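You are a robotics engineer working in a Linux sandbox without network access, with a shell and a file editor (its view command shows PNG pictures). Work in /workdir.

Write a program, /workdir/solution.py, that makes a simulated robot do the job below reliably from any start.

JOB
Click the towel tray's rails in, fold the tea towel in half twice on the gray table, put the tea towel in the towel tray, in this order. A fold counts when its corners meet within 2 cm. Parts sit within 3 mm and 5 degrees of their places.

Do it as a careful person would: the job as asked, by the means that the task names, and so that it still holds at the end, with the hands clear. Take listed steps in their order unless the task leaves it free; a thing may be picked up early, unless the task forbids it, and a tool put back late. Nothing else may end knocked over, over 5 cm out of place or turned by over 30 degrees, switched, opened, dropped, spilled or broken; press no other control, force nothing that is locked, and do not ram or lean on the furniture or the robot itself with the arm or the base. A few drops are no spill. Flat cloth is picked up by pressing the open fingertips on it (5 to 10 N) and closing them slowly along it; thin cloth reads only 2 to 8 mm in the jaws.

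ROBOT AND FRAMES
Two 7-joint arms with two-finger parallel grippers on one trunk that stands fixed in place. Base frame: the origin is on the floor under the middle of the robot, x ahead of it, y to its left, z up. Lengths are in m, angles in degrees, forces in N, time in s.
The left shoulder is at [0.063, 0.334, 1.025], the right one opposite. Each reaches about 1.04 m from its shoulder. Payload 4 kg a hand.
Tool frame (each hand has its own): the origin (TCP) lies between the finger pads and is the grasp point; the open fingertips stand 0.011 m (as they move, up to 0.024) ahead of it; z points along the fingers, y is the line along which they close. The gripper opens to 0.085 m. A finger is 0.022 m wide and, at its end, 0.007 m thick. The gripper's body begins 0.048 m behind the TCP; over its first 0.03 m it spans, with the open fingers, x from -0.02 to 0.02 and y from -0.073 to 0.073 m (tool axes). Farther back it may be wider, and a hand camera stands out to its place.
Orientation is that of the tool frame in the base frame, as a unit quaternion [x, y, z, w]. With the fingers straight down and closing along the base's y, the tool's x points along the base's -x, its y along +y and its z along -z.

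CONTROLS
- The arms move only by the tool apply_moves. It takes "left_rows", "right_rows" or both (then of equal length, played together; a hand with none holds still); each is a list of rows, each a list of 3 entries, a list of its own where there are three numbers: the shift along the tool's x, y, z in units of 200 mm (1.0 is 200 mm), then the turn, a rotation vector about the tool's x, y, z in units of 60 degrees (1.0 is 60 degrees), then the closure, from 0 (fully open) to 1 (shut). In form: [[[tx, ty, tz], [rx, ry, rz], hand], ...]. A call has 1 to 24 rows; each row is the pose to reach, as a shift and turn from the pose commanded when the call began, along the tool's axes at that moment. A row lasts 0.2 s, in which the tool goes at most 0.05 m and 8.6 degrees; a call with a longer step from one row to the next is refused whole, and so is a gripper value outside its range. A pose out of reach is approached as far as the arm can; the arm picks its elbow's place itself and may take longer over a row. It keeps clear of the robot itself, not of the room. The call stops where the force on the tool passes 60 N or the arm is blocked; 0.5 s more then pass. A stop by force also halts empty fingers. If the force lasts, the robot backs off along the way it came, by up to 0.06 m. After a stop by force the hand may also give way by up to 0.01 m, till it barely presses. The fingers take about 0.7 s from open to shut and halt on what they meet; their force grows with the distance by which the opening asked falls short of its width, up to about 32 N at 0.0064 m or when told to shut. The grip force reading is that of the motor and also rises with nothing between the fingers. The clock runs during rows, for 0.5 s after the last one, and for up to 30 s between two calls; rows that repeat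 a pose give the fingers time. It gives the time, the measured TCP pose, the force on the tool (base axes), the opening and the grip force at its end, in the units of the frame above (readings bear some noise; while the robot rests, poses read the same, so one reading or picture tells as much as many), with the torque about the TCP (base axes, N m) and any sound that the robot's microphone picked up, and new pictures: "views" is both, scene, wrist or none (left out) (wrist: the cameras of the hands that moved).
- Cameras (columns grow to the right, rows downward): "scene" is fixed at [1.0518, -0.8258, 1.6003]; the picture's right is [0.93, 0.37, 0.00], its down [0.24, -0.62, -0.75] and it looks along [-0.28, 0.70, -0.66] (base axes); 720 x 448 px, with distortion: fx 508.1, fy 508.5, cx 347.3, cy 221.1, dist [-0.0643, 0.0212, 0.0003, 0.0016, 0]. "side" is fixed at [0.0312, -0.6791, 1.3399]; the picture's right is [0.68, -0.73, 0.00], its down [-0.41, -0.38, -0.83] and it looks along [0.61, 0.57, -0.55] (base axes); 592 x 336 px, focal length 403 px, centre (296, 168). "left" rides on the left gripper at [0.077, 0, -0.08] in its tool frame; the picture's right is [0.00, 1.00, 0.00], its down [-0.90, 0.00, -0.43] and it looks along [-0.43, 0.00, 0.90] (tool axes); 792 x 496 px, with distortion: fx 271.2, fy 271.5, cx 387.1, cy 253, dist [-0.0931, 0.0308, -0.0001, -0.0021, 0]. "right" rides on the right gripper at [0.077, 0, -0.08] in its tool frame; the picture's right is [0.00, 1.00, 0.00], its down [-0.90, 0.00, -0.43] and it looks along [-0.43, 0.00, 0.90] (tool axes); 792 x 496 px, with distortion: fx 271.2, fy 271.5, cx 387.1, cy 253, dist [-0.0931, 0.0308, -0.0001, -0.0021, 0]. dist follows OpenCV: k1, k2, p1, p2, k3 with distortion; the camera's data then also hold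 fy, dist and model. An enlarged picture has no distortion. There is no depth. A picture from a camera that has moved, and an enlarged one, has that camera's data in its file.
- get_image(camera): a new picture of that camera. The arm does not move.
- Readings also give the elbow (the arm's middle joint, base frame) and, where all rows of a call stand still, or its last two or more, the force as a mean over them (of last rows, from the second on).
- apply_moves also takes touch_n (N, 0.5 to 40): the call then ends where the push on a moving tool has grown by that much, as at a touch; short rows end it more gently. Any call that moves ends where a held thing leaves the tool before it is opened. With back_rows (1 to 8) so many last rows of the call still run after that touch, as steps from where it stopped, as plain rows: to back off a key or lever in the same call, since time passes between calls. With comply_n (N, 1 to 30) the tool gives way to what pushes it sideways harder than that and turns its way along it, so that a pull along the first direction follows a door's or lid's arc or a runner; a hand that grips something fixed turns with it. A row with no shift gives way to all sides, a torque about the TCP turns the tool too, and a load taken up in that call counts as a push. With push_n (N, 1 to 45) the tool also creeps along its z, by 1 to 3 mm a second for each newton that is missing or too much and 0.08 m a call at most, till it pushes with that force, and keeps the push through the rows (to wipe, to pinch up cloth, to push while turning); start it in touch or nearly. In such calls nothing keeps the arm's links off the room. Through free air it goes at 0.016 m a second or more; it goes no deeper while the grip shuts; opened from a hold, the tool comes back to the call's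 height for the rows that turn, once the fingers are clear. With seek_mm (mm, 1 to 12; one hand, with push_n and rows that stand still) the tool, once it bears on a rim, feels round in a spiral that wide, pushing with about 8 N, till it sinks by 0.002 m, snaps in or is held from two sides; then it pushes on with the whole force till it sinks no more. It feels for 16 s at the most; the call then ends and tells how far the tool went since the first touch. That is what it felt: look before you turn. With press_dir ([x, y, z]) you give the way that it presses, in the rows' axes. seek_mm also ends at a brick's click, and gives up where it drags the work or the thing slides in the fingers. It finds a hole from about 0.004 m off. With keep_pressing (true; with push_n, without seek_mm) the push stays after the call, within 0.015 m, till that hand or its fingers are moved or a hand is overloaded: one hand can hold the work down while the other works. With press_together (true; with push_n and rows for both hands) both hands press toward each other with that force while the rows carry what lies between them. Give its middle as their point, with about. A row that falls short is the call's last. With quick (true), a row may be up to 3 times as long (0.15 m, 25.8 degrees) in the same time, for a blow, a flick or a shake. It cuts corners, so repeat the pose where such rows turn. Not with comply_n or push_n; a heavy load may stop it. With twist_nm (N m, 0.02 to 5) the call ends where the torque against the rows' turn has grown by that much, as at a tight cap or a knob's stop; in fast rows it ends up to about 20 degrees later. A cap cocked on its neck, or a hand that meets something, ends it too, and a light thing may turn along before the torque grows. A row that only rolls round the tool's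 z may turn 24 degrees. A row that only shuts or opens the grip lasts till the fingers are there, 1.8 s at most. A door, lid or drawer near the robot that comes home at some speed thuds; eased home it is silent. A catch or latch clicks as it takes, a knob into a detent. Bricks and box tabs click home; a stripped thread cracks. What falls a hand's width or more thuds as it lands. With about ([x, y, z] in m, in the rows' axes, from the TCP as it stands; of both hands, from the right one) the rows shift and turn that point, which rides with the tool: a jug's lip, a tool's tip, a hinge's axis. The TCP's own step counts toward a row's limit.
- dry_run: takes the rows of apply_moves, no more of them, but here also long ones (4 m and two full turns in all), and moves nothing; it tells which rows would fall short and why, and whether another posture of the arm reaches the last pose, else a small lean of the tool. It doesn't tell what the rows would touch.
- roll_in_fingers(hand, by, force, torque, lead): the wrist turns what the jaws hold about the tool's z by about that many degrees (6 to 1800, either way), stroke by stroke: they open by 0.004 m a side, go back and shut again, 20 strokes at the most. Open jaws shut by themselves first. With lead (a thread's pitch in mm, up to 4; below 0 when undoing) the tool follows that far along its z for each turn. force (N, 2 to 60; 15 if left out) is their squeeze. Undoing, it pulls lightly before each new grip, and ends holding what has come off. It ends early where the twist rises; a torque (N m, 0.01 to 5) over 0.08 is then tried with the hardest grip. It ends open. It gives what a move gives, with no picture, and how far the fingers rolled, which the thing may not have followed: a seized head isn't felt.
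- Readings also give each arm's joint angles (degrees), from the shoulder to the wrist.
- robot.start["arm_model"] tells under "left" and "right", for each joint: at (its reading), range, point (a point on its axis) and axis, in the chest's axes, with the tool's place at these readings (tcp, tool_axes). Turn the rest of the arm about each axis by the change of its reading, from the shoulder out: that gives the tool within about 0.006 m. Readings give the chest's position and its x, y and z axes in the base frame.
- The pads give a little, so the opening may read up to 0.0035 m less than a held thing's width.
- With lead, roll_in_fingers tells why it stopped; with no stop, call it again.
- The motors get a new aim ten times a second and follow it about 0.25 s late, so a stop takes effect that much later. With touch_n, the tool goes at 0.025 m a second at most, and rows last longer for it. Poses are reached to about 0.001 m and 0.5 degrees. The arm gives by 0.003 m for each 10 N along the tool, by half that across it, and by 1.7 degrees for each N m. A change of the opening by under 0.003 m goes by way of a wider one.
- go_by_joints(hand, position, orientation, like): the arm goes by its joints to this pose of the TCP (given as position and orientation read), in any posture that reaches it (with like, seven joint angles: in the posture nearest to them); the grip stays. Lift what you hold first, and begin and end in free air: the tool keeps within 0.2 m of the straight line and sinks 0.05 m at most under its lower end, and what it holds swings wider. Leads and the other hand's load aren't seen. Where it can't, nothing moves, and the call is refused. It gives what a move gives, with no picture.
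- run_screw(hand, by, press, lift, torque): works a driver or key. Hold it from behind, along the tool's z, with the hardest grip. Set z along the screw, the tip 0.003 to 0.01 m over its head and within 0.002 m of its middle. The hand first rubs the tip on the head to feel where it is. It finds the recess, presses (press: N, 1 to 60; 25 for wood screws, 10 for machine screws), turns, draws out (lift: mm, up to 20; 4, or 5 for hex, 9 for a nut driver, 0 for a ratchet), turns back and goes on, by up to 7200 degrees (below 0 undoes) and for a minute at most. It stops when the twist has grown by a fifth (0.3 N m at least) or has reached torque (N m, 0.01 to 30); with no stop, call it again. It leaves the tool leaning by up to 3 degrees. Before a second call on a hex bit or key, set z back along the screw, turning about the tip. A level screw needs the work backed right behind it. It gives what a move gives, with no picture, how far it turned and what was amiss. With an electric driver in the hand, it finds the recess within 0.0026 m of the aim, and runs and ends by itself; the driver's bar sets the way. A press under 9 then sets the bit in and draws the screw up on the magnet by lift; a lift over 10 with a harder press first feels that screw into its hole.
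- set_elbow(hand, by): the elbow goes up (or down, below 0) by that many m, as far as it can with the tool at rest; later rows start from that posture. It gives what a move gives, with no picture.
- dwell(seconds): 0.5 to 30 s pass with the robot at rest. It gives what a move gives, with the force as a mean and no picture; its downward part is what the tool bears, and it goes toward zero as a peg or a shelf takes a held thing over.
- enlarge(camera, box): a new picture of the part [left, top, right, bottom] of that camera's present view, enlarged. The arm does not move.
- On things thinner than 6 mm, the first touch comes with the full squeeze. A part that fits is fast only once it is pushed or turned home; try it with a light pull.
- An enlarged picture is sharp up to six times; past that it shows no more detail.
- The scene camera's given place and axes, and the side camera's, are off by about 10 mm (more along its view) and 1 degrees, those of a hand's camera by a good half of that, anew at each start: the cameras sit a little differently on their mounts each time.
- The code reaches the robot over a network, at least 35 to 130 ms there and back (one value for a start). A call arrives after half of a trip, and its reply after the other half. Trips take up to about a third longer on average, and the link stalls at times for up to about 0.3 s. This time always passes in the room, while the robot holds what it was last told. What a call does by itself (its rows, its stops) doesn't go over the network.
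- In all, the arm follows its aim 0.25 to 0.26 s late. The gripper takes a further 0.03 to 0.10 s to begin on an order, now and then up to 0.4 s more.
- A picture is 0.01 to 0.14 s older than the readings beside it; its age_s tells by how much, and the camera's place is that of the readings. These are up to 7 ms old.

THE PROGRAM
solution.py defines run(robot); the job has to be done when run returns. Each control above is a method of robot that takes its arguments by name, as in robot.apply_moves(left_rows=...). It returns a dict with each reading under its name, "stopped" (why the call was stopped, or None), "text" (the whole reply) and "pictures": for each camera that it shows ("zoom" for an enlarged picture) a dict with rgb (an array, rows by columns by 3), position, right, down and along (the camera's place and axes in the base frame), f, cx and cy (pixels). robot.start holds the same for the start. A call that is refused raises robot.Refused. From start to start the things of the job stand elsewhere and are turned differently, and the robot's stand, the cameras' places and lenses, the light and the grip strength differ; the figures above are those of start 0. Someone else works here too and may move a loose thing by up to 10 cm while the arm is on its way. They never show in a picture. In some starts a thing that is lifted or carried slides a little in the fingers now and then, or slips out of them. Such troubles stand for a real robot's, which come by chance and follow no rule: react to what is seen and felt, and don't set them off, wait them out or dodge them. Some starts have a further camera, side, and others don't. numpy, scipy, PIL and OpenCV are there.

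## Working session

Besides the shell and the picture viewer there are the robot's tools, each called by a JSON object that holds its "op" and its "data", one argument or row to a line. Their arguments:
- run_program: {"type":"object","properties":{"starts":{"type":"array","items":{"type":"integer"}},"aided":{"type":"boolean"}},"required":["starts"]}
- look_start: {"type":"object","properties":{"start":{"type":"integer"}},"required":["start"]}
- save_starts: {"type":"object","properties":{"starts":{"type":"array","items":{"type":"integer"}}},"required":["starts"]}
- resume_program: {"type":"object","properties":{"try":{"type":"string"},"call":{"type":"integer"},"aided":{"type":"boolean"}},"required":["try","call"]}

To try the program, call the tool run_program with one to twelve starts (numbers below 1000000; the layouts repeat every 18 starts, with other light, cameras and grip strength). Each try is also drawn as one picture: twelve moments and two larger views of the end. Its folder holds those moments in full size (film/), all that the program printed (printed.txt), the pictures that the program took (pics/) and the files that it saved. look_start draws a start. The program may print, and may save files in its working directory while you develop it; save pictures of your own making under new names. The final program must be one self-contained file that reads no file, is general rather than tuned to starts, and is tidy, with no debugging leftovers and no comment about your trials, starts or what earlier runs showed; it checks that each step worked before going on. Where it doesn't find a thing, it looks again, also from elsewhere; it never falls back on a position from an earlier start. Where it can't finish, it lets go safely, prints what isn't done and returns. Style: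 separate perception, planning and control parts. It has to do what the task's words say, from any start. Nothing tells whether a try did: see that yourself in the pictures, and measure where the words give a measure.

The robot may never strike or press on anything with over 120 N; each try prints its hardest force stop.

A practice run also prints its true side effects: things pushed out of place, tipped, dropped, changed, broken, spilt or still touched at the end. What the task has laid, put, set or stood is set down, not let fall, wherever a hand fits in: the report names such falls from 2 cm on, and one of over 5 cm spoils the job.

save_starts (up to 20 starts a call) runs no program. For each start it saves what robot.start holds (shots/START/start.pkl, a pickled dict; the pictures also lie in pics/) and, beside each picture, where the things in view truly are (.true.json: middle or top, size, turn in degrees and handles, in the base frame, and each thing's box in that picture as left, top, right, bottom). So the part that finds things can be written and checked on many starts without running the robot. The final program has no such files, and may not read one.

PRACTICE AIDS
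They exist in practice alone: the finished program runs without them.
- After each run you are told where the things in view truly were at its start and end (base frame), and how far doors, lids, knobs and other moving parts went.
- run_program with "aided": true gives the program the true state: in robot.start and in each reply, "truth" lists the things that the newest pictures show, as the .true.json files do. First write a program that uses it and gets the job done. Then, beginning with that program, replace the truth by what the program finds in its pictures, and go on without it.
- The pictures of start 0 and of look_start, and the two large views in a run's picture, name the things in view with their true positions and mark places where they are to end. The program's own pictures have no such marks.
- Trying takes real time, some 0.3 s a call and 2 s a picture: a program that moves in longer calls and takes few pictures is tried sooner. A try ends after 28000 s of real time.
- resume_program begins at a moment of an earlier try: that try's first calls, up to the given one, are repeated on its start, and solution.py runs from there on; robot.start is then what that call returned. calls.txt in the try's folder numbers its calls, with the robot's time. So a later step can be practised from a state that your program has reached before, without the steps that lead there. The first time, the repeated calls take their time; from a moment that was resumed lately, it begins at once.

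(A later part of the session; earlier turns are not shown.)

```bash
cd /workdir && rm v/m.png; ./show 025_start6 4 360; ./lg 025_start6 "towel\|pull\|sheet\|stop\|reach" 170
```

```text
2 get_image left towel [[0.638,0.166,0.741],[0.664,0.018,0.741],[0.866,-0.026,0.741],[0.804,0.213,0.741]] open 0.24 top 0.806 
sheet [[0.63,0.158],[0.662,0.018],[0.866,-0.026],[0.831,0.208]] [0.144 0.236 0.209 0.207 0.299 0.254] rag 0.035
pull (0,1) [[[0.638,0.15],[0.539,0.312]],[[0.666,0.028],[0.539,-0.158]]] True
7 t=517/318 {'by': 0.2} L [0.536,0.314,0.8139] F[-0.5,-0.1,-0.4] g0.0 ['left hand out of reach,approached as far as the arm can: row 1']
9 get_image left towel [[0.533,0.309,0.741],[0.535,-0.166,0.741],[0.808,-0.034,0.741],[0.807,0.193,0.741]] open 0.67 top 0.786 
sheet [[0.531,0.309],[0.531,-0.172],[0.797,-0.092],[0.799,0.201]] [0.481 0.293 0.278 0.288 0.481 0.46 ] rag 0.033
pull (3,2) [[[0.788,0.19],[0.853,0.309]],[[0.782,-0.078],[0.85,-0.151]]] True
10 t=524/323 {'by': 0.2} L [0.6297,0.0788,1.081] F[0.1,-0.5,0.1] g0.0854 ['left hand out of reach,approached as far as the arm can: row 1']
15 t=538/340 {'by': 0.2} L [0.8532,0.3108,0.8136] F[-0.2,0.6,0.0] g0.0 ['left hand out of reach,approached as far as the arm can: row 1']
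17 get_image left towel [[0.529,0.267,0.741],[0.577,-0.204,0.741],[0.863,-0.094,0.741],[0.843,0.163,0.741]] open 0.79 top 0.769 
sheet [[0.527,0.266],[0.572,-0.198],[0.862,-0.156],[0.842,0.166]] [0.466 0.323 0.293 0.33  0.539 0.453] rag 0.027
pull (1,3) [[[0.58,-0.19],[0.536,-0.156]],[[0.824,0.164],[0.854,0.306]]] True
22 t=554/361 {'by': 0.2} L [0.856,0.3062,0.812] F[-0.3,0.1,0.1] g0.0001 ['left hand out of reach,approached as far as the arm can: row 1']
24 get_image left towel [[0.537,0.309,0.741],[0.534,-0.166,0.741],[0.846,-0.069,0.741],[0.872,0.311,0.741]] open 0.94 top 0.761 
sheet [[0.537,0.305],[0.531,-0.168],[0.867,-0.118],[0.872,0.312]] [0.474 0.429 0.34  0.335 0.536 0.589] rag 0.009
pull (0,2) [[[0.548,0.294],[0.539,0.308]],[[0.854,-0.104],[0.854,-0.151]]] True
30 get_image left towel [[0.54,0.295,0.741],[0.531,-0.156,0.741],[0.855,-0.114,0.741],[0.871,0.264,0.741]] open 0.86 top 0.761 
sheet [[0.539,0.292],[0.525,-0.159],[0.862,-0.164],[0.871,0.263]] [0.451 0.427 0.336 0.334 0.559 0.546] rag 0.022
pull (3,2) [[[0.86,0.252],[0.853,0.309]],[[0.85,-0.148],[0.85,-0.151]]] True
31 t=574/386 {'by': 0.2} L [0.6306,0.0793,1.0808] F[0.1,0.5,-0.2] g0.085 ['left hand out of reach,approached as far as the arm can: row 1']
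36 t=586/402 {'by': 0.2} L [0.8541,0.3124,0.8131] F[-0.7,0.0,-0.4] g0.0 ['left hand out of reach,approached as far as the arm can: row 1']
38 get_image left towel [[0.542,0.299,0.741],[0.531,-0.157,0.741],[0.855,-0.112,0.741],[0.874,0.269,0.741]] open 0.89 top 0.761 
sheet [[0.542,0.295],[0.526,-0.159],[0.862,-0.161],[0.876,0.27]] [0.455 0.432 0.336 0.335 0.558 0.553] rag 0.016
pull (0,1) [[[0.554,0.28],[0.545,0.306]],[[0.54,-0.148],[0.544,-0.153]]] True
39 t=591/407 {'by': 0.2} L [0.6305,0.0779,1.0808] F[-0.5,-1.3,0.0] g0.0851 ['left hand out of reach,approached as far as the arm can: row 1']
45 get_image left towel [[0.537,0.318,0.741],[0.531,-0.157,0.741],[0.854,-0.11,0.741],[0.87,0.278,0.741]] open 0.91 top 0.761 
sheet [[0.535,0.316],[0.529,-0.159],[0.862,-0.145],[0.871,0.279]] [0.475 0.423 0.333 0.338 0.564 0.555] rag 0.012
pull (3,2) [[[0.858,0.268],[0.852,0.308]],[[0.85,-0.132],[0.852,-0.153]]] True
46 t=605/428 {'by': 0.2} L [0.6283,0.0774,1.0806] F[-0.5,0.1,0.7] g0.0852 ['left hand out of reach,approached as far as the arm can: row 1']
52 get_image left towel [[0.53,0.318,0.741],[0.537,-0.154,0.741],[0.863,-0.098,0.741],[0.863,0.317,0.741]] open 0.95 top 0.76 
sheet [[0.529,0.315],[0.535,-0.157],[0.868,-0.125],[0.864,0.317]] [0.472 0.442 0.334 0.336 0.556 0.577] rag 0.008
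pull (0,2) [[[0.54,0.3],[0.542,0.305]],[[0.858,-0.11],[0.854,-0.152]]] True
58 get_image left towel [[0.541,0.301,0.741],[0.534,-0.157,0.741],[0.862,-0.135,0.741],[0.873,0.274,0.741]] open 0.89 top 0.762 
sheet [[0.539,0.295],[0.532,-0.159],[0.862,-0.166],[0.875,0.273]] [0.455 0.44  0.33  0.337 0.563 0.552] rag 0.018
pull (3,2) [[[0.862,0.264],[0.853,0.308]],[[0.852,-0.148],[0.849,-0.151]]] True
63 t=647/488 {'by': 0.2} L [0.8525,0.3104,0.8127] F[-0.2,1.0,-1.1] g0.0 ['left hand out of reach,approached as far as the arm can: row 1']
65 get_image left towel [[0.544,0.304,0.741],[0.534,-0.157,0.741],[0.861,-0.134,0.741],[0.877,0.271,0.741]] open 0.91 top 0.762 
sheet [[0.542,0.301],[0.532,-0.159],[0.863,-0.165],[0.877,0.273]] [0.461 0.438 0.331 0.336 0.566 0.553] rag 0.017
pull (1,3) [[[0.544,-0.148],[0.54,-0.153]],[[0.866,0.26],[0.855,0.307]]] True
70 t=663/505 {'by': 0.2} L [0.8544,0.3068,0.8136] F[-0.1,0.1,-0.2] g0.0 ['left hand out of reach,approached as far as the arm can: row 1']
72 get_image left towel [[0.527,0.314,0.741],[0.534,-0.159,0.741],[0.861,-0.095,0.741],[0.863,0.32,0.741]] open 0.96 top 0.76 
sheet [[0.527,0.311],[0.531,-0.162],[0.874,-0.127],[0.864,0.319]] [0.474 0.446 0.345 0.337 0.559 0.585] rag 0.008
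pull (3,2) [[[0.854,0.306],[0.852,0.308]],[[0.86,-0.114],[0.85,-0.152]]] True
78 get_image left towel [[0.529,0.314,0.741],[0.534,-0.159,0.741],[0.859,-0.093,0.741],[0.863,0.318,0.741]] open 0.95 top 0.76 
sheet [[0.529,0.311],[0.53,-0.162],[0.872,-0.122],[0.864,0.318]] [0.474 0.44  0.344 0.335 0.553 0.585] rag 0.008
pull (0,2) [[[0.54,0.3],[0.539,0.307]],[[0.862,-0.112],[0.857,-0.155]]] True
84 get_image left towel [[0.54,0.3,0.741],[0.53,-0.157,0.741],[0.858,-0.135,0.741],[0.871,0.273,0.741]] open 0.89 top 0.762 
sheet [[0.539,0.296],[0.527,-0.16],[0.863,-0.164],[0.872,0.262]] [0.456 0.427 0.337 0.334 0.563 0.545] rag 0.017
pull (3,2) [[[0.86,0.258],[0.855,0.311]],[[0.852,-0.148],[0.85,-0.151]]] True
89 t=709/557 {'by': 0.2} L [0.8567,0.3127,0.8117] F[0.6,-0.1,0.2] g0.0 ['left hand out of reach,approached as far as the arm can: row 1']
91 get_image left towel [[0.543,0.305,0.741],[0.529,-0.157,0.741],[0.857,-0.132,0.741],[0.876,0.279,0.741]] open 0.92 top 0.762 
sheet [[0.542,0.3],[0.526,-0.159],[0.861,-0.162],[0.875,0.279]] [0.46  0.44  0.335 0.334 0.561 0.56 ] rag 0.012
pull (0,1) [[[0.554,0.284],[0.545,0.305]],[[0.538,-0.148],[0.543,-0.154]]] True
```

View /workdir/v/m.png

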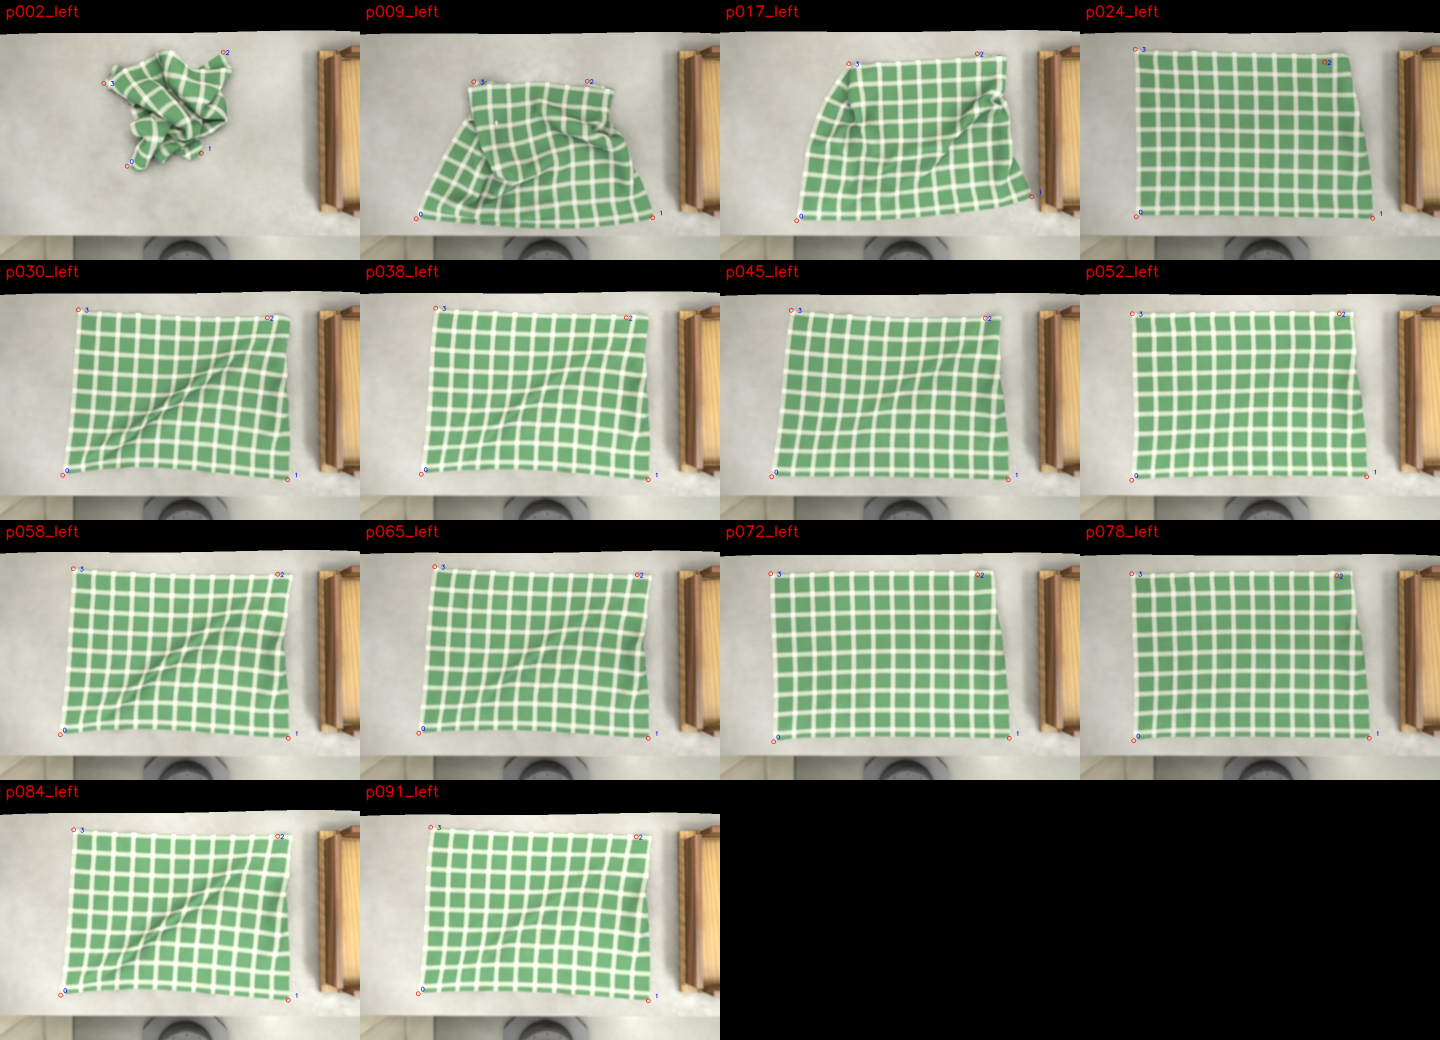

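```bash
cd /workdir && ls && wc -l src/* dev/* && cat src/00_head.py src/10_geom.py src/20_view.py
```

```text
dev
lg
log.txt
mk
mkt
mont.py
pics
runs
shots
show
solution.py
src
start0
v
   15 src/00_head.py
   68 src/10_geom.py
  116 src/20_view.py
  209 src/22_parts.py
   81 src/24_towel.py
  212 src/40_plan.py
  106 src/42_plan_towel.py
  126 src/60_ctl.py
  115 src/70_bench.py
  195 src/72_rails.py
  132 src/74_towel.py
   61 dev/base0.py
   21 dev/cam0.py
   22 dev/fk.py
   40 dev/harness.py
   27 dev/lib.py
   19 dev/mo.py
   13 dev/sheets.py
    6 dev/t_rails.py
  117 dev/tw.py
 1701 total
"""Assemble the towel tray, fold the tea towel twice and lay it in the tray.

The file has four parts: perception (pictures to poses), planning (poses to grasps and paths),
control (paths to robot calls) and the job itself, which checks each step before the next.
Lengths are in metres, angles in degrees and forces in newtons, in the robot's base frame.
"""
import itertools
from dataclasses import dataclass, replace

import cv2
import numpy as np
from scipy import ndimage
from scipy.optimize import least_squares
from scipy.spatial.transform import Rotation

# Dimensions of the things.
TABLE_Z = 0.74
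RAIL_THICKNESS, RAIL_HEIGHT = 0.012, 0.034
SHORT, LONG = 0.20, 0.28
TRAY_HALF = np.array([0.16, 0.135])
TRAY_FLOOR, TRAY_RIM = 0.009, 0.015
SLOT_INSET, SLOT_WALL = 0.009, 0.0036
TOWEL = np.array([0.475, 0.333])
STRIPE = 0.011

UP = np.array([0.0, 0.0, 1.0])


def heading(angle):
    """The level unit vector that points at this angle."""
    return np.array([np.cos(np.radians(angle)), np.sin(np.radians(angle))])


def angle_of(vector):
    return np.degrees(np.arctan2(vector[1], vector[0]))


def wrap(angle, period=360.0):
    return (angle + period / 2) % period - period / 2


def norm(vector):
    return np.linalg.norm(vector, axis=-1)


def unit(vector):
    return vector / np.maximum(norm(vector), 1e-12)[..., None]


def above(xy, height):
    """The point at this height over a place on the table."""
    return np.array([xy[0], xy[1], TABLE_Z + height])


@dataclass(frozen=True)
class Box:
    """An upright box: its middle and heading, half sizes, and heights over the table."""
    xy: np.ndarray
    yaw: float
    half: np.ndarray
    foot: float
    top: float

    @property
    def axes(self):
        return np.array([heading(self.yaw), heading(self.yaw + 90)])

    @property
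    def length(self):
        return 2 * self.half[0]

    def at(self, along, across=0.0):
        return self.xy + np.array([along, across]) @ self.axes

    def distance(self, points):
        """Signed level distance from points to the footprint."""
        excess = np.abs((np.asarray(points)[..., :2] - self.xy) @ self.axes.T) - self.half
        return norm(np.maximum(excess, 0)) + np.minimum(excess.max(axis=-1), 0)

    def shifted(self, step):
        return replace(self, xy=self.xy + step[:2], yaw=self.yaw + step[2])


# ---------------------------------------------------------------------------------------------
# Perception
# ---------------------------------------------------------------------------------------------

class View:
    """A picture with its camera, and the colour classes of its pixels."""

    def __init__(self, picture, finger_gap=None, mount_error=np.zeros(6)):
        self.given_origin = np.array(picture["position"], float)
        self.given_axes = np.array([picture["right"], picture["down"], picture["along"]], float)
        self.matrix = np.array([[picture["f"], 0, picture["cx"]],
                                [0, picture.get("fy", picture["f"]), picture["cy"]], [0, 0, 1]], float)
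        self.distortion = np.array(picture.get("dist", np.zeros(5)), float)
        self.correct(mount_error)
        self.colour = self._balanced(np.asarray(picture["rgb"], np.float32))
        smooth = cv2.GaussianBlur(self.colour, (0, 0), 0.8)
        self.hue, self.saturation, self.value = cv2.split(cv2.cvtColor(smooth, cv2.COLOR_RGB2HSV))
        self.clear = np.ones(self.hue.shape, bool) if finger_gap is None else ~self._fingers(finger_gap)

    def correct(self, mount_error):
        """Apply the camera's shift and turn on its mount, both in the camera's own axes."""
        self.origin = self.given_origin + mount_error[:3] @ self.given_axes
        self.axes = Rotation.from_rotvec(mount_error[3:], degrees=True).as_matrix().T @ self.given_axes

    def _balanced(self, rgb):
        """Scale the colours so that the gray table reads (1, 1, 1)."""
        x, y = np.meshgrid(np.linspace(0.52, 0.92, 40), np.linspace(-0.5, 0.45, 95))
        pixels, seen = self.project(np.stack([x, y, np.full_like(x, TABLE_Z)], -1), rgb.shape)
        samples = rgb[pixels[seen][:, 1].astype(int), pixels[seen][:, 0].astype(int)]
        samples = samples[(samples.min(axis=1) > 0.72 * samples.max(axis=1)) & (samples.max(axis=1) > 85)]
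        if len(samples) < 30:
            samples = rgb.reshape(-1, 3)
        level = samples.mean(axis=1, keepdims=True) + 1
        return rgb / (np.median(samples / level, axis=0) * np.median(level)).astype(np.float32)

    def _fingers(self, gap):
        """The pixels that the hand's own fingers may cover."""
        v, u = np.indices(self.hue.shape)
        x = np.abs(u - self.matrix[0, 2]) / self.matrix[0, 0]
        y = (v - self.matrix[1, 2]) / self.matrix[1, 1]
        return y > np.where(x < 5 * gap - 0.14, 0.55, 0.09 + 0.58 * np.maximum(x - 5 * gap - 0.13, 0))

    @property
    def dark_wood(self):
        return (wrap(self.hue) > -10) & (wrap(self.hue) < 28.5) & (self.saturation > 0.12)

    @property
    def light_wood(self):
        return (self.hue >= 28.5) & (self.hue < 62) & (self.saturation > 0.2)

    @property
    def greenness(self):
        """About 1 on the towel's green, and 0 on gray, white and wood."""
        red, green, blue = cv2.split(cv2.GaussianBlur(self.colour, (0, 0), 0.7))
        return np.clip((green - red) / (green + 0.1) / 0.3, 0, 1) * (green > blue - 0.02)

    def project(self, points, shape=None):
        """Pixels of these points, and which of them lie within the picture."""
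        rows, columns = (shape or self.colour.shape)[:2]
        local = (points - self.origin) @ self.axes.T
        depth = np.maximum(local[..., 2], 1e-3)
        x, y = local[..., 0] / depth, local[..., 1] / depth
        r2 = x * x + y * y
        k1, k2, p1, p2, k3 = self.distortion
        gain = 1 + r2 * (k1 + r2 * (k2 + r2 * k3))
        u = self.matrix[0, 0] * (x * gain + 2 * p1 * x * y + p2 * (r2 + 2 * x * x)) + self.matrix[0, 2]
        v = self.matrix[1, 1] * (y * gain + 2 * p2 * x * y + p1 * (r2 + 2 * y * y)) + self.matrix[1, 2]
        seen = (local[..., 2] > 0.01) & (u >= 1) & (u <= columns - 2) & (v >= 1) & (v <= rows - 2)
        return np.clip(np.stack([u, v], -1), -1e4, 1e4).astype(np.float32), seen

    def sight_lines(self, pixels):
        """Directions through these pixels, in the camera's axes."""
        flat = cv2.undistortPointsIter(np.asarray(pixels, float).reshape(-1, 1, 2), self.matrix,
                                       self.distortion, None, None, (3, 40, 1e-6)).reshape(-1, 2)
        return np.column_stack([flat, np.ones(len(flat))])

    def meet(self, lines, height):
        """Where sight lines cross the level at this height over the table."""
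        rays = lines @ self.axes
        reach = (TABLE_Z + height - self.origin[2]) / np.minimum(rays[:, 2], -1e-3)
        return self.origin[:2] + rays[:, :2] * reach[:, None]

    def sample(self, image, points):
        """The image's values at these points, and where they can be trusted."""
        pixels, seen = self.project(points)
        seen &= cv2.remap(self.clear.astype(np.uint8), pixels, None, cv2.INTER_NEAREST) > 0
        return cv2.remap(image.astype(np.float32), pixels, None, cv2.INTER_LINEAR), seen

    def outline(self, mask):
        """Sight lines along the border between a wooden thing and the bare table, finer than a pixel."""
        contours, _ = cv2.findContours(mask.astype(np.uint8), cv2.RETR_LIST, cv2.CHAIN_APPROX_NONE)
        contours = [contour[:, 0] for contour in contours if len(contour) > 60]
        if not contours:
            return np.zeros((0, 3))
        pixels = np.concatenate(contours)[:30000]
        rise_v, rise_u = np.gradient(cv2.GaussianBlur(mask.astype(np.float32), (0, 0), 1.5))
        outward = -unit(np.column_stack([rise[pixels[:, 1], pixels[:, 0]] for rise in (rise_u, rise_v)]))
        steps = np.arange(-3.5, 4.6, 0.25)
        probes = (pixels[:, None] + outward[:, None] * steps[:, None]).astype(np.float32)
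        warmth = cv2.remap(cv2.GaussianBlur(self.colour[..., 0] - self.colour[..., 2], (0, 0), 0.6),
                           probes, None, cv2.INTER_LINEAR)
        clear = cv2.remap(self.clear.astype(np.uint8), probes, None, cv2.INTER_NEAREST).all(axis=1)
        inside, outside = warmth[:, :4].mean(axis=1), warmth[:, -4:].mean(axis=1)
        good = clear & (np.abs(outside) < 0.06) & (inside - outside > 0.08)
        if not good.any():
            return np.zeros((0, 3))
        share = (warmth[good] - outside[good, None]) / (inside - outside)[good, None]
        offset = steps[0] - 0.125 + 0.25 * np.clip((share - 0.2) / 0.4, 0, 1).sum(axis=1)
        return self.sight_lines(pixels[good] + outward[good] * offset[:, None])

    def misses(self, lines, boxes):
        """By how much each sight line passes by the nearest of these boxes (below zero: through it)."""
        return np.min([box.distance(self.meet(lines, height)) for box in boxes
                       for height in np.linspace(box.foot, box.top, 2 + int((box.top - box.foot) / 0.004))], axis=0)
```

```bash
cd /workdir && cat src/22_parts.py src/24_towel.py
```

```text
class Grid:
    """A map of the table: rows run along x and columns along y."""

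    def __init__(self, cell):
        self.cell = cell
        self.corner = np.array([0.40, -0.70])
        self.xy = self.corner + cell * np.moveaxis(np.indices((round(0.60 / cell), round(1.40 / cell))), 0, -1)

    def level(self, height):
        return np.dstack([self.xy, np.full(self.xy.shape[:2], TABLE_Z + height)])

    def index(self, points):
        cells = np.round((np.asarray(points)[..., :2] - self.corner) / self.cell).astype(int)
        return tuple(np.moveaxis(np.clip(cells, 0, np.array(self.xy.shape[:2]) - 1), -1, 0))

    def carve(self, views, masks, heights):
        """The cells that some view shows, and none denies, to be filled at all these heights."""
        filled = np.ones(self.xy.shape[:2], bool)
        for height in heights:
            points, known = self.level(height), False
            for view, mask in zip(views, masks):
                share, seen = view.sample(mask, points)
                filled &= (share > 0.3) | ~seen
                known = known | seen
            filled &= known
        return filled


MAP = Grid(0.002)


def largest_patch(mask):
    labels, count = ndimage.label(mask)
    return labels == 1 + np.argmax(np.bincount(labels.ravel())[1:]) if count else mask


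@dataclass(frozen=True)
class Table:
    """The part of the table to work on, from its front and left edges."""
    front: float
    left: float

    @property
    def back(self):
        return self.front + 0.44

    @property
    def right(self):
        return self.left - 1.085

    @property
    def wall(self):
        return self.left + 0.03


def find_table(views, things):
    """The first straight edges, seen alike in all views, that lie outside the given things."""
    def first_edge(axis, span, start, direction):
        places = MAP.xy[:, 0, 0] if axis == 0 else MAP.xy[0, :, 1]
        lengthwise = MAP.xy[..., 1 - axis]
        profiles = []
        for view in views:
            colour, seen = view.sample(view.colour, MAP.level(0.0))
            seen &= view.sample(view.saturation, MAP.level(0.0))[0] < 0.16
            seen = ndimage.binary_erosion(seen, iterations=4) & (lengthwise > span[0]) & (lengthwise < span[1])
            shade = ndimage.gaussian_filter1d(np.log(colour.mean(axis=2) + 0.05), 5, axis=1 - axis)
            step = np.minimum(np.abs(ndimage.gaussian_filter1d(shade, 0.8, axis=axis, order=1)), 0.03)
            count = seen.sum(axis=1 - axis)
            profiles.append(np.ma.array((step * seen).sum(axis=1 - axis) / np.maximum(count, 1), mask=count < 30))
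        strength = np.ma.mean(np.ma.stack(profiles), axis=0).filled(0) * ((places - start) * direction > 0)
        peaks = places[(strength == ndimage.maximum_filter1d(strength, 7)) & (strength >= 0.5 * strength.max())]
        return peaks[0] if direction > 0 else peaks[-1]

    middles = np.array([thing.xy for thing in things])
    front = first_edge(0, (middles[:, 1].min(), middles[:, 1].max()), middles[:, 0].min() - 0.02, -1)
    left = first_edge(1, (front + 0.03, front + 0.42), middles[:, 1].max(), 1)
    return Table(front, left)


def tray_at(xy, yaw):
    return Box(np.array(xy, float), wrap(yaw, 180), TRAY_HALF, 0.0, TRAY_FLOOR)


def tray_solid(tray):
    """The tray's board, and the two blocks that its slots' rims span."""
    outer = TRAY_HALF - SLOT_INSET + RAIL_THICKNESS / 2 + SLOT_WALL
    rims = ([outer[0], SHORT / 2 + SLOT_WALL], [LONG / 2 + SLOT_WALL, outer[1]])
    return [tray] + [replace(tray, half=np.array(half), foot=TRAY_FLOOR, top=TRAY_RIM) for half in rims]


def rail_at(xy, yaw, length, foot=0.0, standing=True):
    width, height = (RAIL_THICKNESS, RAIL_HEIGHT) if standing else (RAIL_HEIGHT, RAIL_THICKNESS)
    return Box(np.array(xy, float), yaw, np.array([length, width]) / 2, foot, foot + height)


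def stands(rail):
    return rail.half[1] < RAIL_THICKNESS


def seats(tray):
    """Where the four rails belong, in the order of the tray's leaflet: short ones first."""
    end, side = TRAY_HALF - SLOT_INSET
    return [rail_at(tray.at(-end), tray.yaw + 90, SHORT, TRAY_FLOOR),
            rail_at(tray.at(end), tray.yaw + 90, SHORT, TRAY_FLOOR),
            rail_at(tray.at(0, -side), tray.yaw, LONG, TRAY_FLOOR),
            rail_at(tray.at(0, side), tray.yaw, LONG, TRAY_FLOOR)]


def find_tray(view):
    """The tray's rough place, or None if too little of it shows."""
    wood = MAP.carve([view], [view.light_wood], [TRAY_FLOOR])
    patch = largest_patch(ndimage.binary_opening(wood, iterations=3))
    if patch.sum() * MAP.cell ** 2 < 0.03:
        return None
    middle, sides, yaw = cv2.minAreaRect((MAP.xy[patch] * 1000).astype(np.float32))
    return tray_at(np.array(middle) / 1000, yaw if sides[0] > sides[1] else yaw + 90)


def fit_outline(views, lines, thing, solid, reach):
    """Shift and turn a thing till its solid fits the outlines. Also tells what share of them it then meets."""
    lines = [found[np.abs(view.misses(found, solid(thing))) < reach] for view, found in zip(views, lines)]
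    if sum(map(len, lines)) < 40:
        return thing, 0.0

    def misses(step):
        boxes = solid(thing.shifted(step[:3] * [1e-3, 1e-3, 1]))
        return np.concatenate([view.misses(found, boxes) * 1e3 - step[3] for view, found in zip(views, lines)])

    step = np.zeros(4)
    for loss, scale in (("soft_l1", 3.0), ("cauchy", 1.0)):
        step = least_squares(lambda s: np.append(misses(s), s * [0.05, 0.05, 0.05, 3]), step,
                             loss=loss, f_scale=scale, max_nfev=40).x
    return thing.shifted(step[:3] * [1e-3, 1e-3, 1]), np.mean(np.abs(misses(step)) < 1.5)


def find_mount_error(views, tray, tray_known):
    """How a hand's camera sits on its mount, from several views of the tray; with the tray and the misfit."""
    lines = [view.outline(view.light_wood)[::4] for view in views]
    lines = [found[np.abs(view.misses(found, tray_solid(tray))) < 0.03] for view, found in zip(views, lines)]
    units = np.array([1e-3, 1e-3, 1e-3, 1, 1, 1, 1e-3, 1e-3, 1])
    trust = np.array([0.06] * 3 + [0.6] * 3 + [5.0 if tray_known else 0.001] * 3 + [2.0])

    def misses(step):
        boxes = tray_solid(tray.shifted((step[:9] * units)[6:]))
        for view in views:
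            view.correct((step[:9] * units)[:6])
        return np.concatenate([view.misses(found, boxes) * 1e3 - step[9] for view, found in zip(views, lines)])

    if min(map(len, lines)) < 20:
        return np.zeros(6), tray, np.inf
    step = np.zeros(10)
    for loss, scale in (("soft_l1", 1.0), ("cauchy", 0.5)):
        step = least_squares(lambda s: np.append(misses(s), s * trust), step, loss=loss, f_scale=scale, max_nfev=60).x
    misfit = np.percentile(np.abs(misses(step)), 85) * 1e-3
    return (step[:9] * units)[:6], tray.shifted((step[:9] * units)[6:]), misfit


def straight_strips(points, width):
    """Pick straight strips out of map points, longest first, as (middle, heading, length)."""
    strips = []
    while len(points) * MAP.cell ** 2 > 0.05 * width:
        bins = np.arange(-1.5, 1.5, MAP.cell)
        votes = np.array([ndimage.uniform_filter1d(np.histogram(points @ heading(yaw + 90), bins)[0].astype(float),
                                                   round(width / MAP.cell)) for yaw in np.arange(0.5, 180)])
        turn, place = np.unravel_index(np.argmax(votes), votes.shape)
        yaw, offset = turn + 0.5, bins[place]
        across, along = points @ heading(yaw + 90) - offset, points @ heading(yaw)
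        inside = np.sort(along[np.abs(across) < width / 3])
        run = max(np.split(inside, np.flatnonzero(np.diff(inside) > 0.012) + 1), key=len)
        if len(run) < 10:
            break
        own = (np.abs(across) < width / 2 + 0.005) & (along > run[0] - 0.004) & (along < run[-1] + 0.004)
        if run[-1] - run[0] > 0.12 and own.sum() * MAP.cell ** 2 > 0.6 * width * (run[-1] - run[0]):
            strips.append(((run[0] + run[-1]) / 2 * heading(yaw) + (offset + across[own].mean()) * heading(yaw + 90),
                           wrap(yaw, 180), run[-1] - run[0]))
        points = points[~own]
    return strips


def overlap(rail, other):
    return np.mean(other.distance([rail.at(along) for along in np.linspace(-1, 1, 11) * rail.half[0]]) < 0.006)


def find_rails(views, far_limit):
    """All rails in these views, whether they stand on edge or lie flat."""
    masks = [ndimage.binary_dilation(view.dark_wood) for view in views]
    lines = [view.outline(view.dark_wood)[::2] for view in views]
    low = MAP.carve(views, masks, [0.010]) & (MAP.xy[..., 0] < far_limit)
    tall = low & MAP.carve(views, masks, [0.032])
    broad = ndimage.binary_opening(low, cv2.getStructuringElement(cv2.MORPH_ELLIPSE, (13, 13)))
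    fits = []
    for standing, cells, width in ((False, broad, RAIL_HEIGHT), (True, tall, RAIL_THICKNESS)):
        for xy, yaw, length in straight_strips(MAP.xy[cells], width):
            rail = rail_at(xy, yaw, LONG if length > (SHORT + LONG) / 2 else SHORT, standing=standing)
            fits.append(fit_outline(views, lines, rail, lambda box: [box], 0.009))
    rails = []
    for rail, _ in sorted(fits, key=lambda fit: -fit[1]):
        if all(overlap(rail, other) < 0.5 for other in rails):
            rails.append(rail)
    return rails


def shows_rail(view, rail):
    """Whether the view has dark wood all along the top of this rail."""
    line = np.array([[above(rail.at(along), rail.top - 0.003) for along in np.linspace(-0.93, 0.93, 60) * rail.half[0]]])
    dark, seen = view.sample(view.dark_wood, line)
    return seen.sum() > 10 and dark[seen].mean() > 0.85



def closed(cells, radius):
    """The cells with all gaps narrower than twice the radius filled."""
    return ndimage.distance_transform_edt(ndimage.distance_transform_edt(~cells) < radius / MAP.cell) >= radius / MAP.cell


def towel_cells(view, height=0.002):
    """The map cells that the towel covers, its pale stripes included, and the cells that the view shows."""
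    level = MAP.level(height)
    green, seen = view.sample(view.greenness, level)
    checks = ndimage.binary_opening((green > 0.55) & seen)
    if not checks.any():
        return checks, seen
    away = ndimage.distance_transform_edt(~checks) * MAP.cell
    plain = seen & ~ndimage.binary_dilation(view.sample(view.light_wood | view.dark_wood, level)[0] > 0.5, iterations=2)
    red, green, blue = cv2.split(view.sample(cv2.GaussianBlur(view.colour, (0, 0), 0.7), level)[0])
    bare = (plain & (away > 1.3 * STRIPE) & (green > 0.5)).astype(float)

    def excess(values):
        return values - ndimage.gaussian_filter(values * bare, 4) / (ndimage.gaussian_filter(bare, 4) + 1e-6)

    paleness = excess((2 * green - red - blue) / (green + 0.1)) / 0.12 + np.clip(excess(green) - 0.1, 0, 1) / 0.2
    cells = closed(checks | ndimage.binary_opening(plain & (away < 1.25 * STRIPE) & (paleness > 0.55)), STRIPE)
    return ndimage.binary_fill_holes(largest_patch(cells)), seen


def polygon_area(points):
    x, y = np.moveaxis(np.asarray(points), -1, 0)
    return (x * np.roll(y, -1, -1) - y * np.roll(x, -1, -1)).sum(axis=-1) / 2


class Sheet:
    """The towel as seen from above. Its corners run anticlockwise: near left, near right, far right, far left."""

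    def __init__(self, cells):
        self.cells = cells
        self.area = cells.sum() * MAP.cell ** 2
        self.middle = MAP.xy[cells].mean(axis=0)
        self.depth = ndimage.distance_transform_edt(cells) * MAP.cell
        contours, _ = cv2.findContours(cells.astype(np.uint8), cv2.RETR_EXTERNAL, cv2.CHAIN_APPROX_NONE)
        outline = MAP.corner + MAP.cell * max(contours, key=len)[:, 0, ::-1]
        self.outline = outline if polygon_area(outline) > 0 else outline[::-1]
        corners = np.array([self._sharpened(index) for index in self._widest_four()])
        self.corners = max((np.roll(corners, turn, 0) for turn in range(4)),
                           key=lambda c: (c[0] - c[1] + c[3] - c[2])[1] + (c[2] - c[1] + c[3] - c[0])[0])

    def _widest_four(self):
        """The four points of the outline that span the most area."""
        hull = np.sort(cv2.convexHull((self.outline * 1000).astype(np.float32), returnPoints=False).ravel())
        fours = np.array(list(itertools.combinations(hull[::1 + len(hull) // 50], 4)))
        return fours[np.argmax(polygon_area(self.outline[fours]))]

    def _sharpened(self, index):
        """Where the edges on either side of a blunt corner meet, if they are straight."""
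        lines = []
        for side in (-1, 1):
            edge = self.outline.take(index + side * np.arange(6, 30), axis=0, mode="wrap")
            normal = np.linalg.svd(edge - edge.mean(axis=0))[2][1]
            normal *= np.sign(normal @ (edge.mean(axis=0) - self.middle))
            lines.append([*normal, normal @ edge.mean(axis=0) + MAP.cell / 2])
        meeting = np.linalg.lstsq(np.array(lines)[:, :2], np.array(lines)[:, 2], rcond=None)[0]
        return meeting if norm(meeting - self.outline[index]) < 0.012 else self.outline[index]

    def span(self, first, second):
        return norm(self.corners[first] - self.corners[second])

    def raggedness(self):
        """How far the outline strays from the straight sides between the corners."""
        sides = (self.corners * 1000).astype(np.float32)
        return max(abs(cv2.pointPolygonTest(sides, tuple(point * 1000), True)) for point in self.outline) / 1000

    def inside(self, point, depth):
        """The place nearest to a point that lies at least this far within the outline."""
        places = MAP.xy[self.depth >= min(depth, self.depth.max())]
        return places[np.argmin(norm(places - point))]


def find_towel(view, height=0.002):
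    cells, _ = towel_cells(view, height)
    return Sheet(cells) if cells.sum() * MAP.cell ** 2 > 0.008 else None
```

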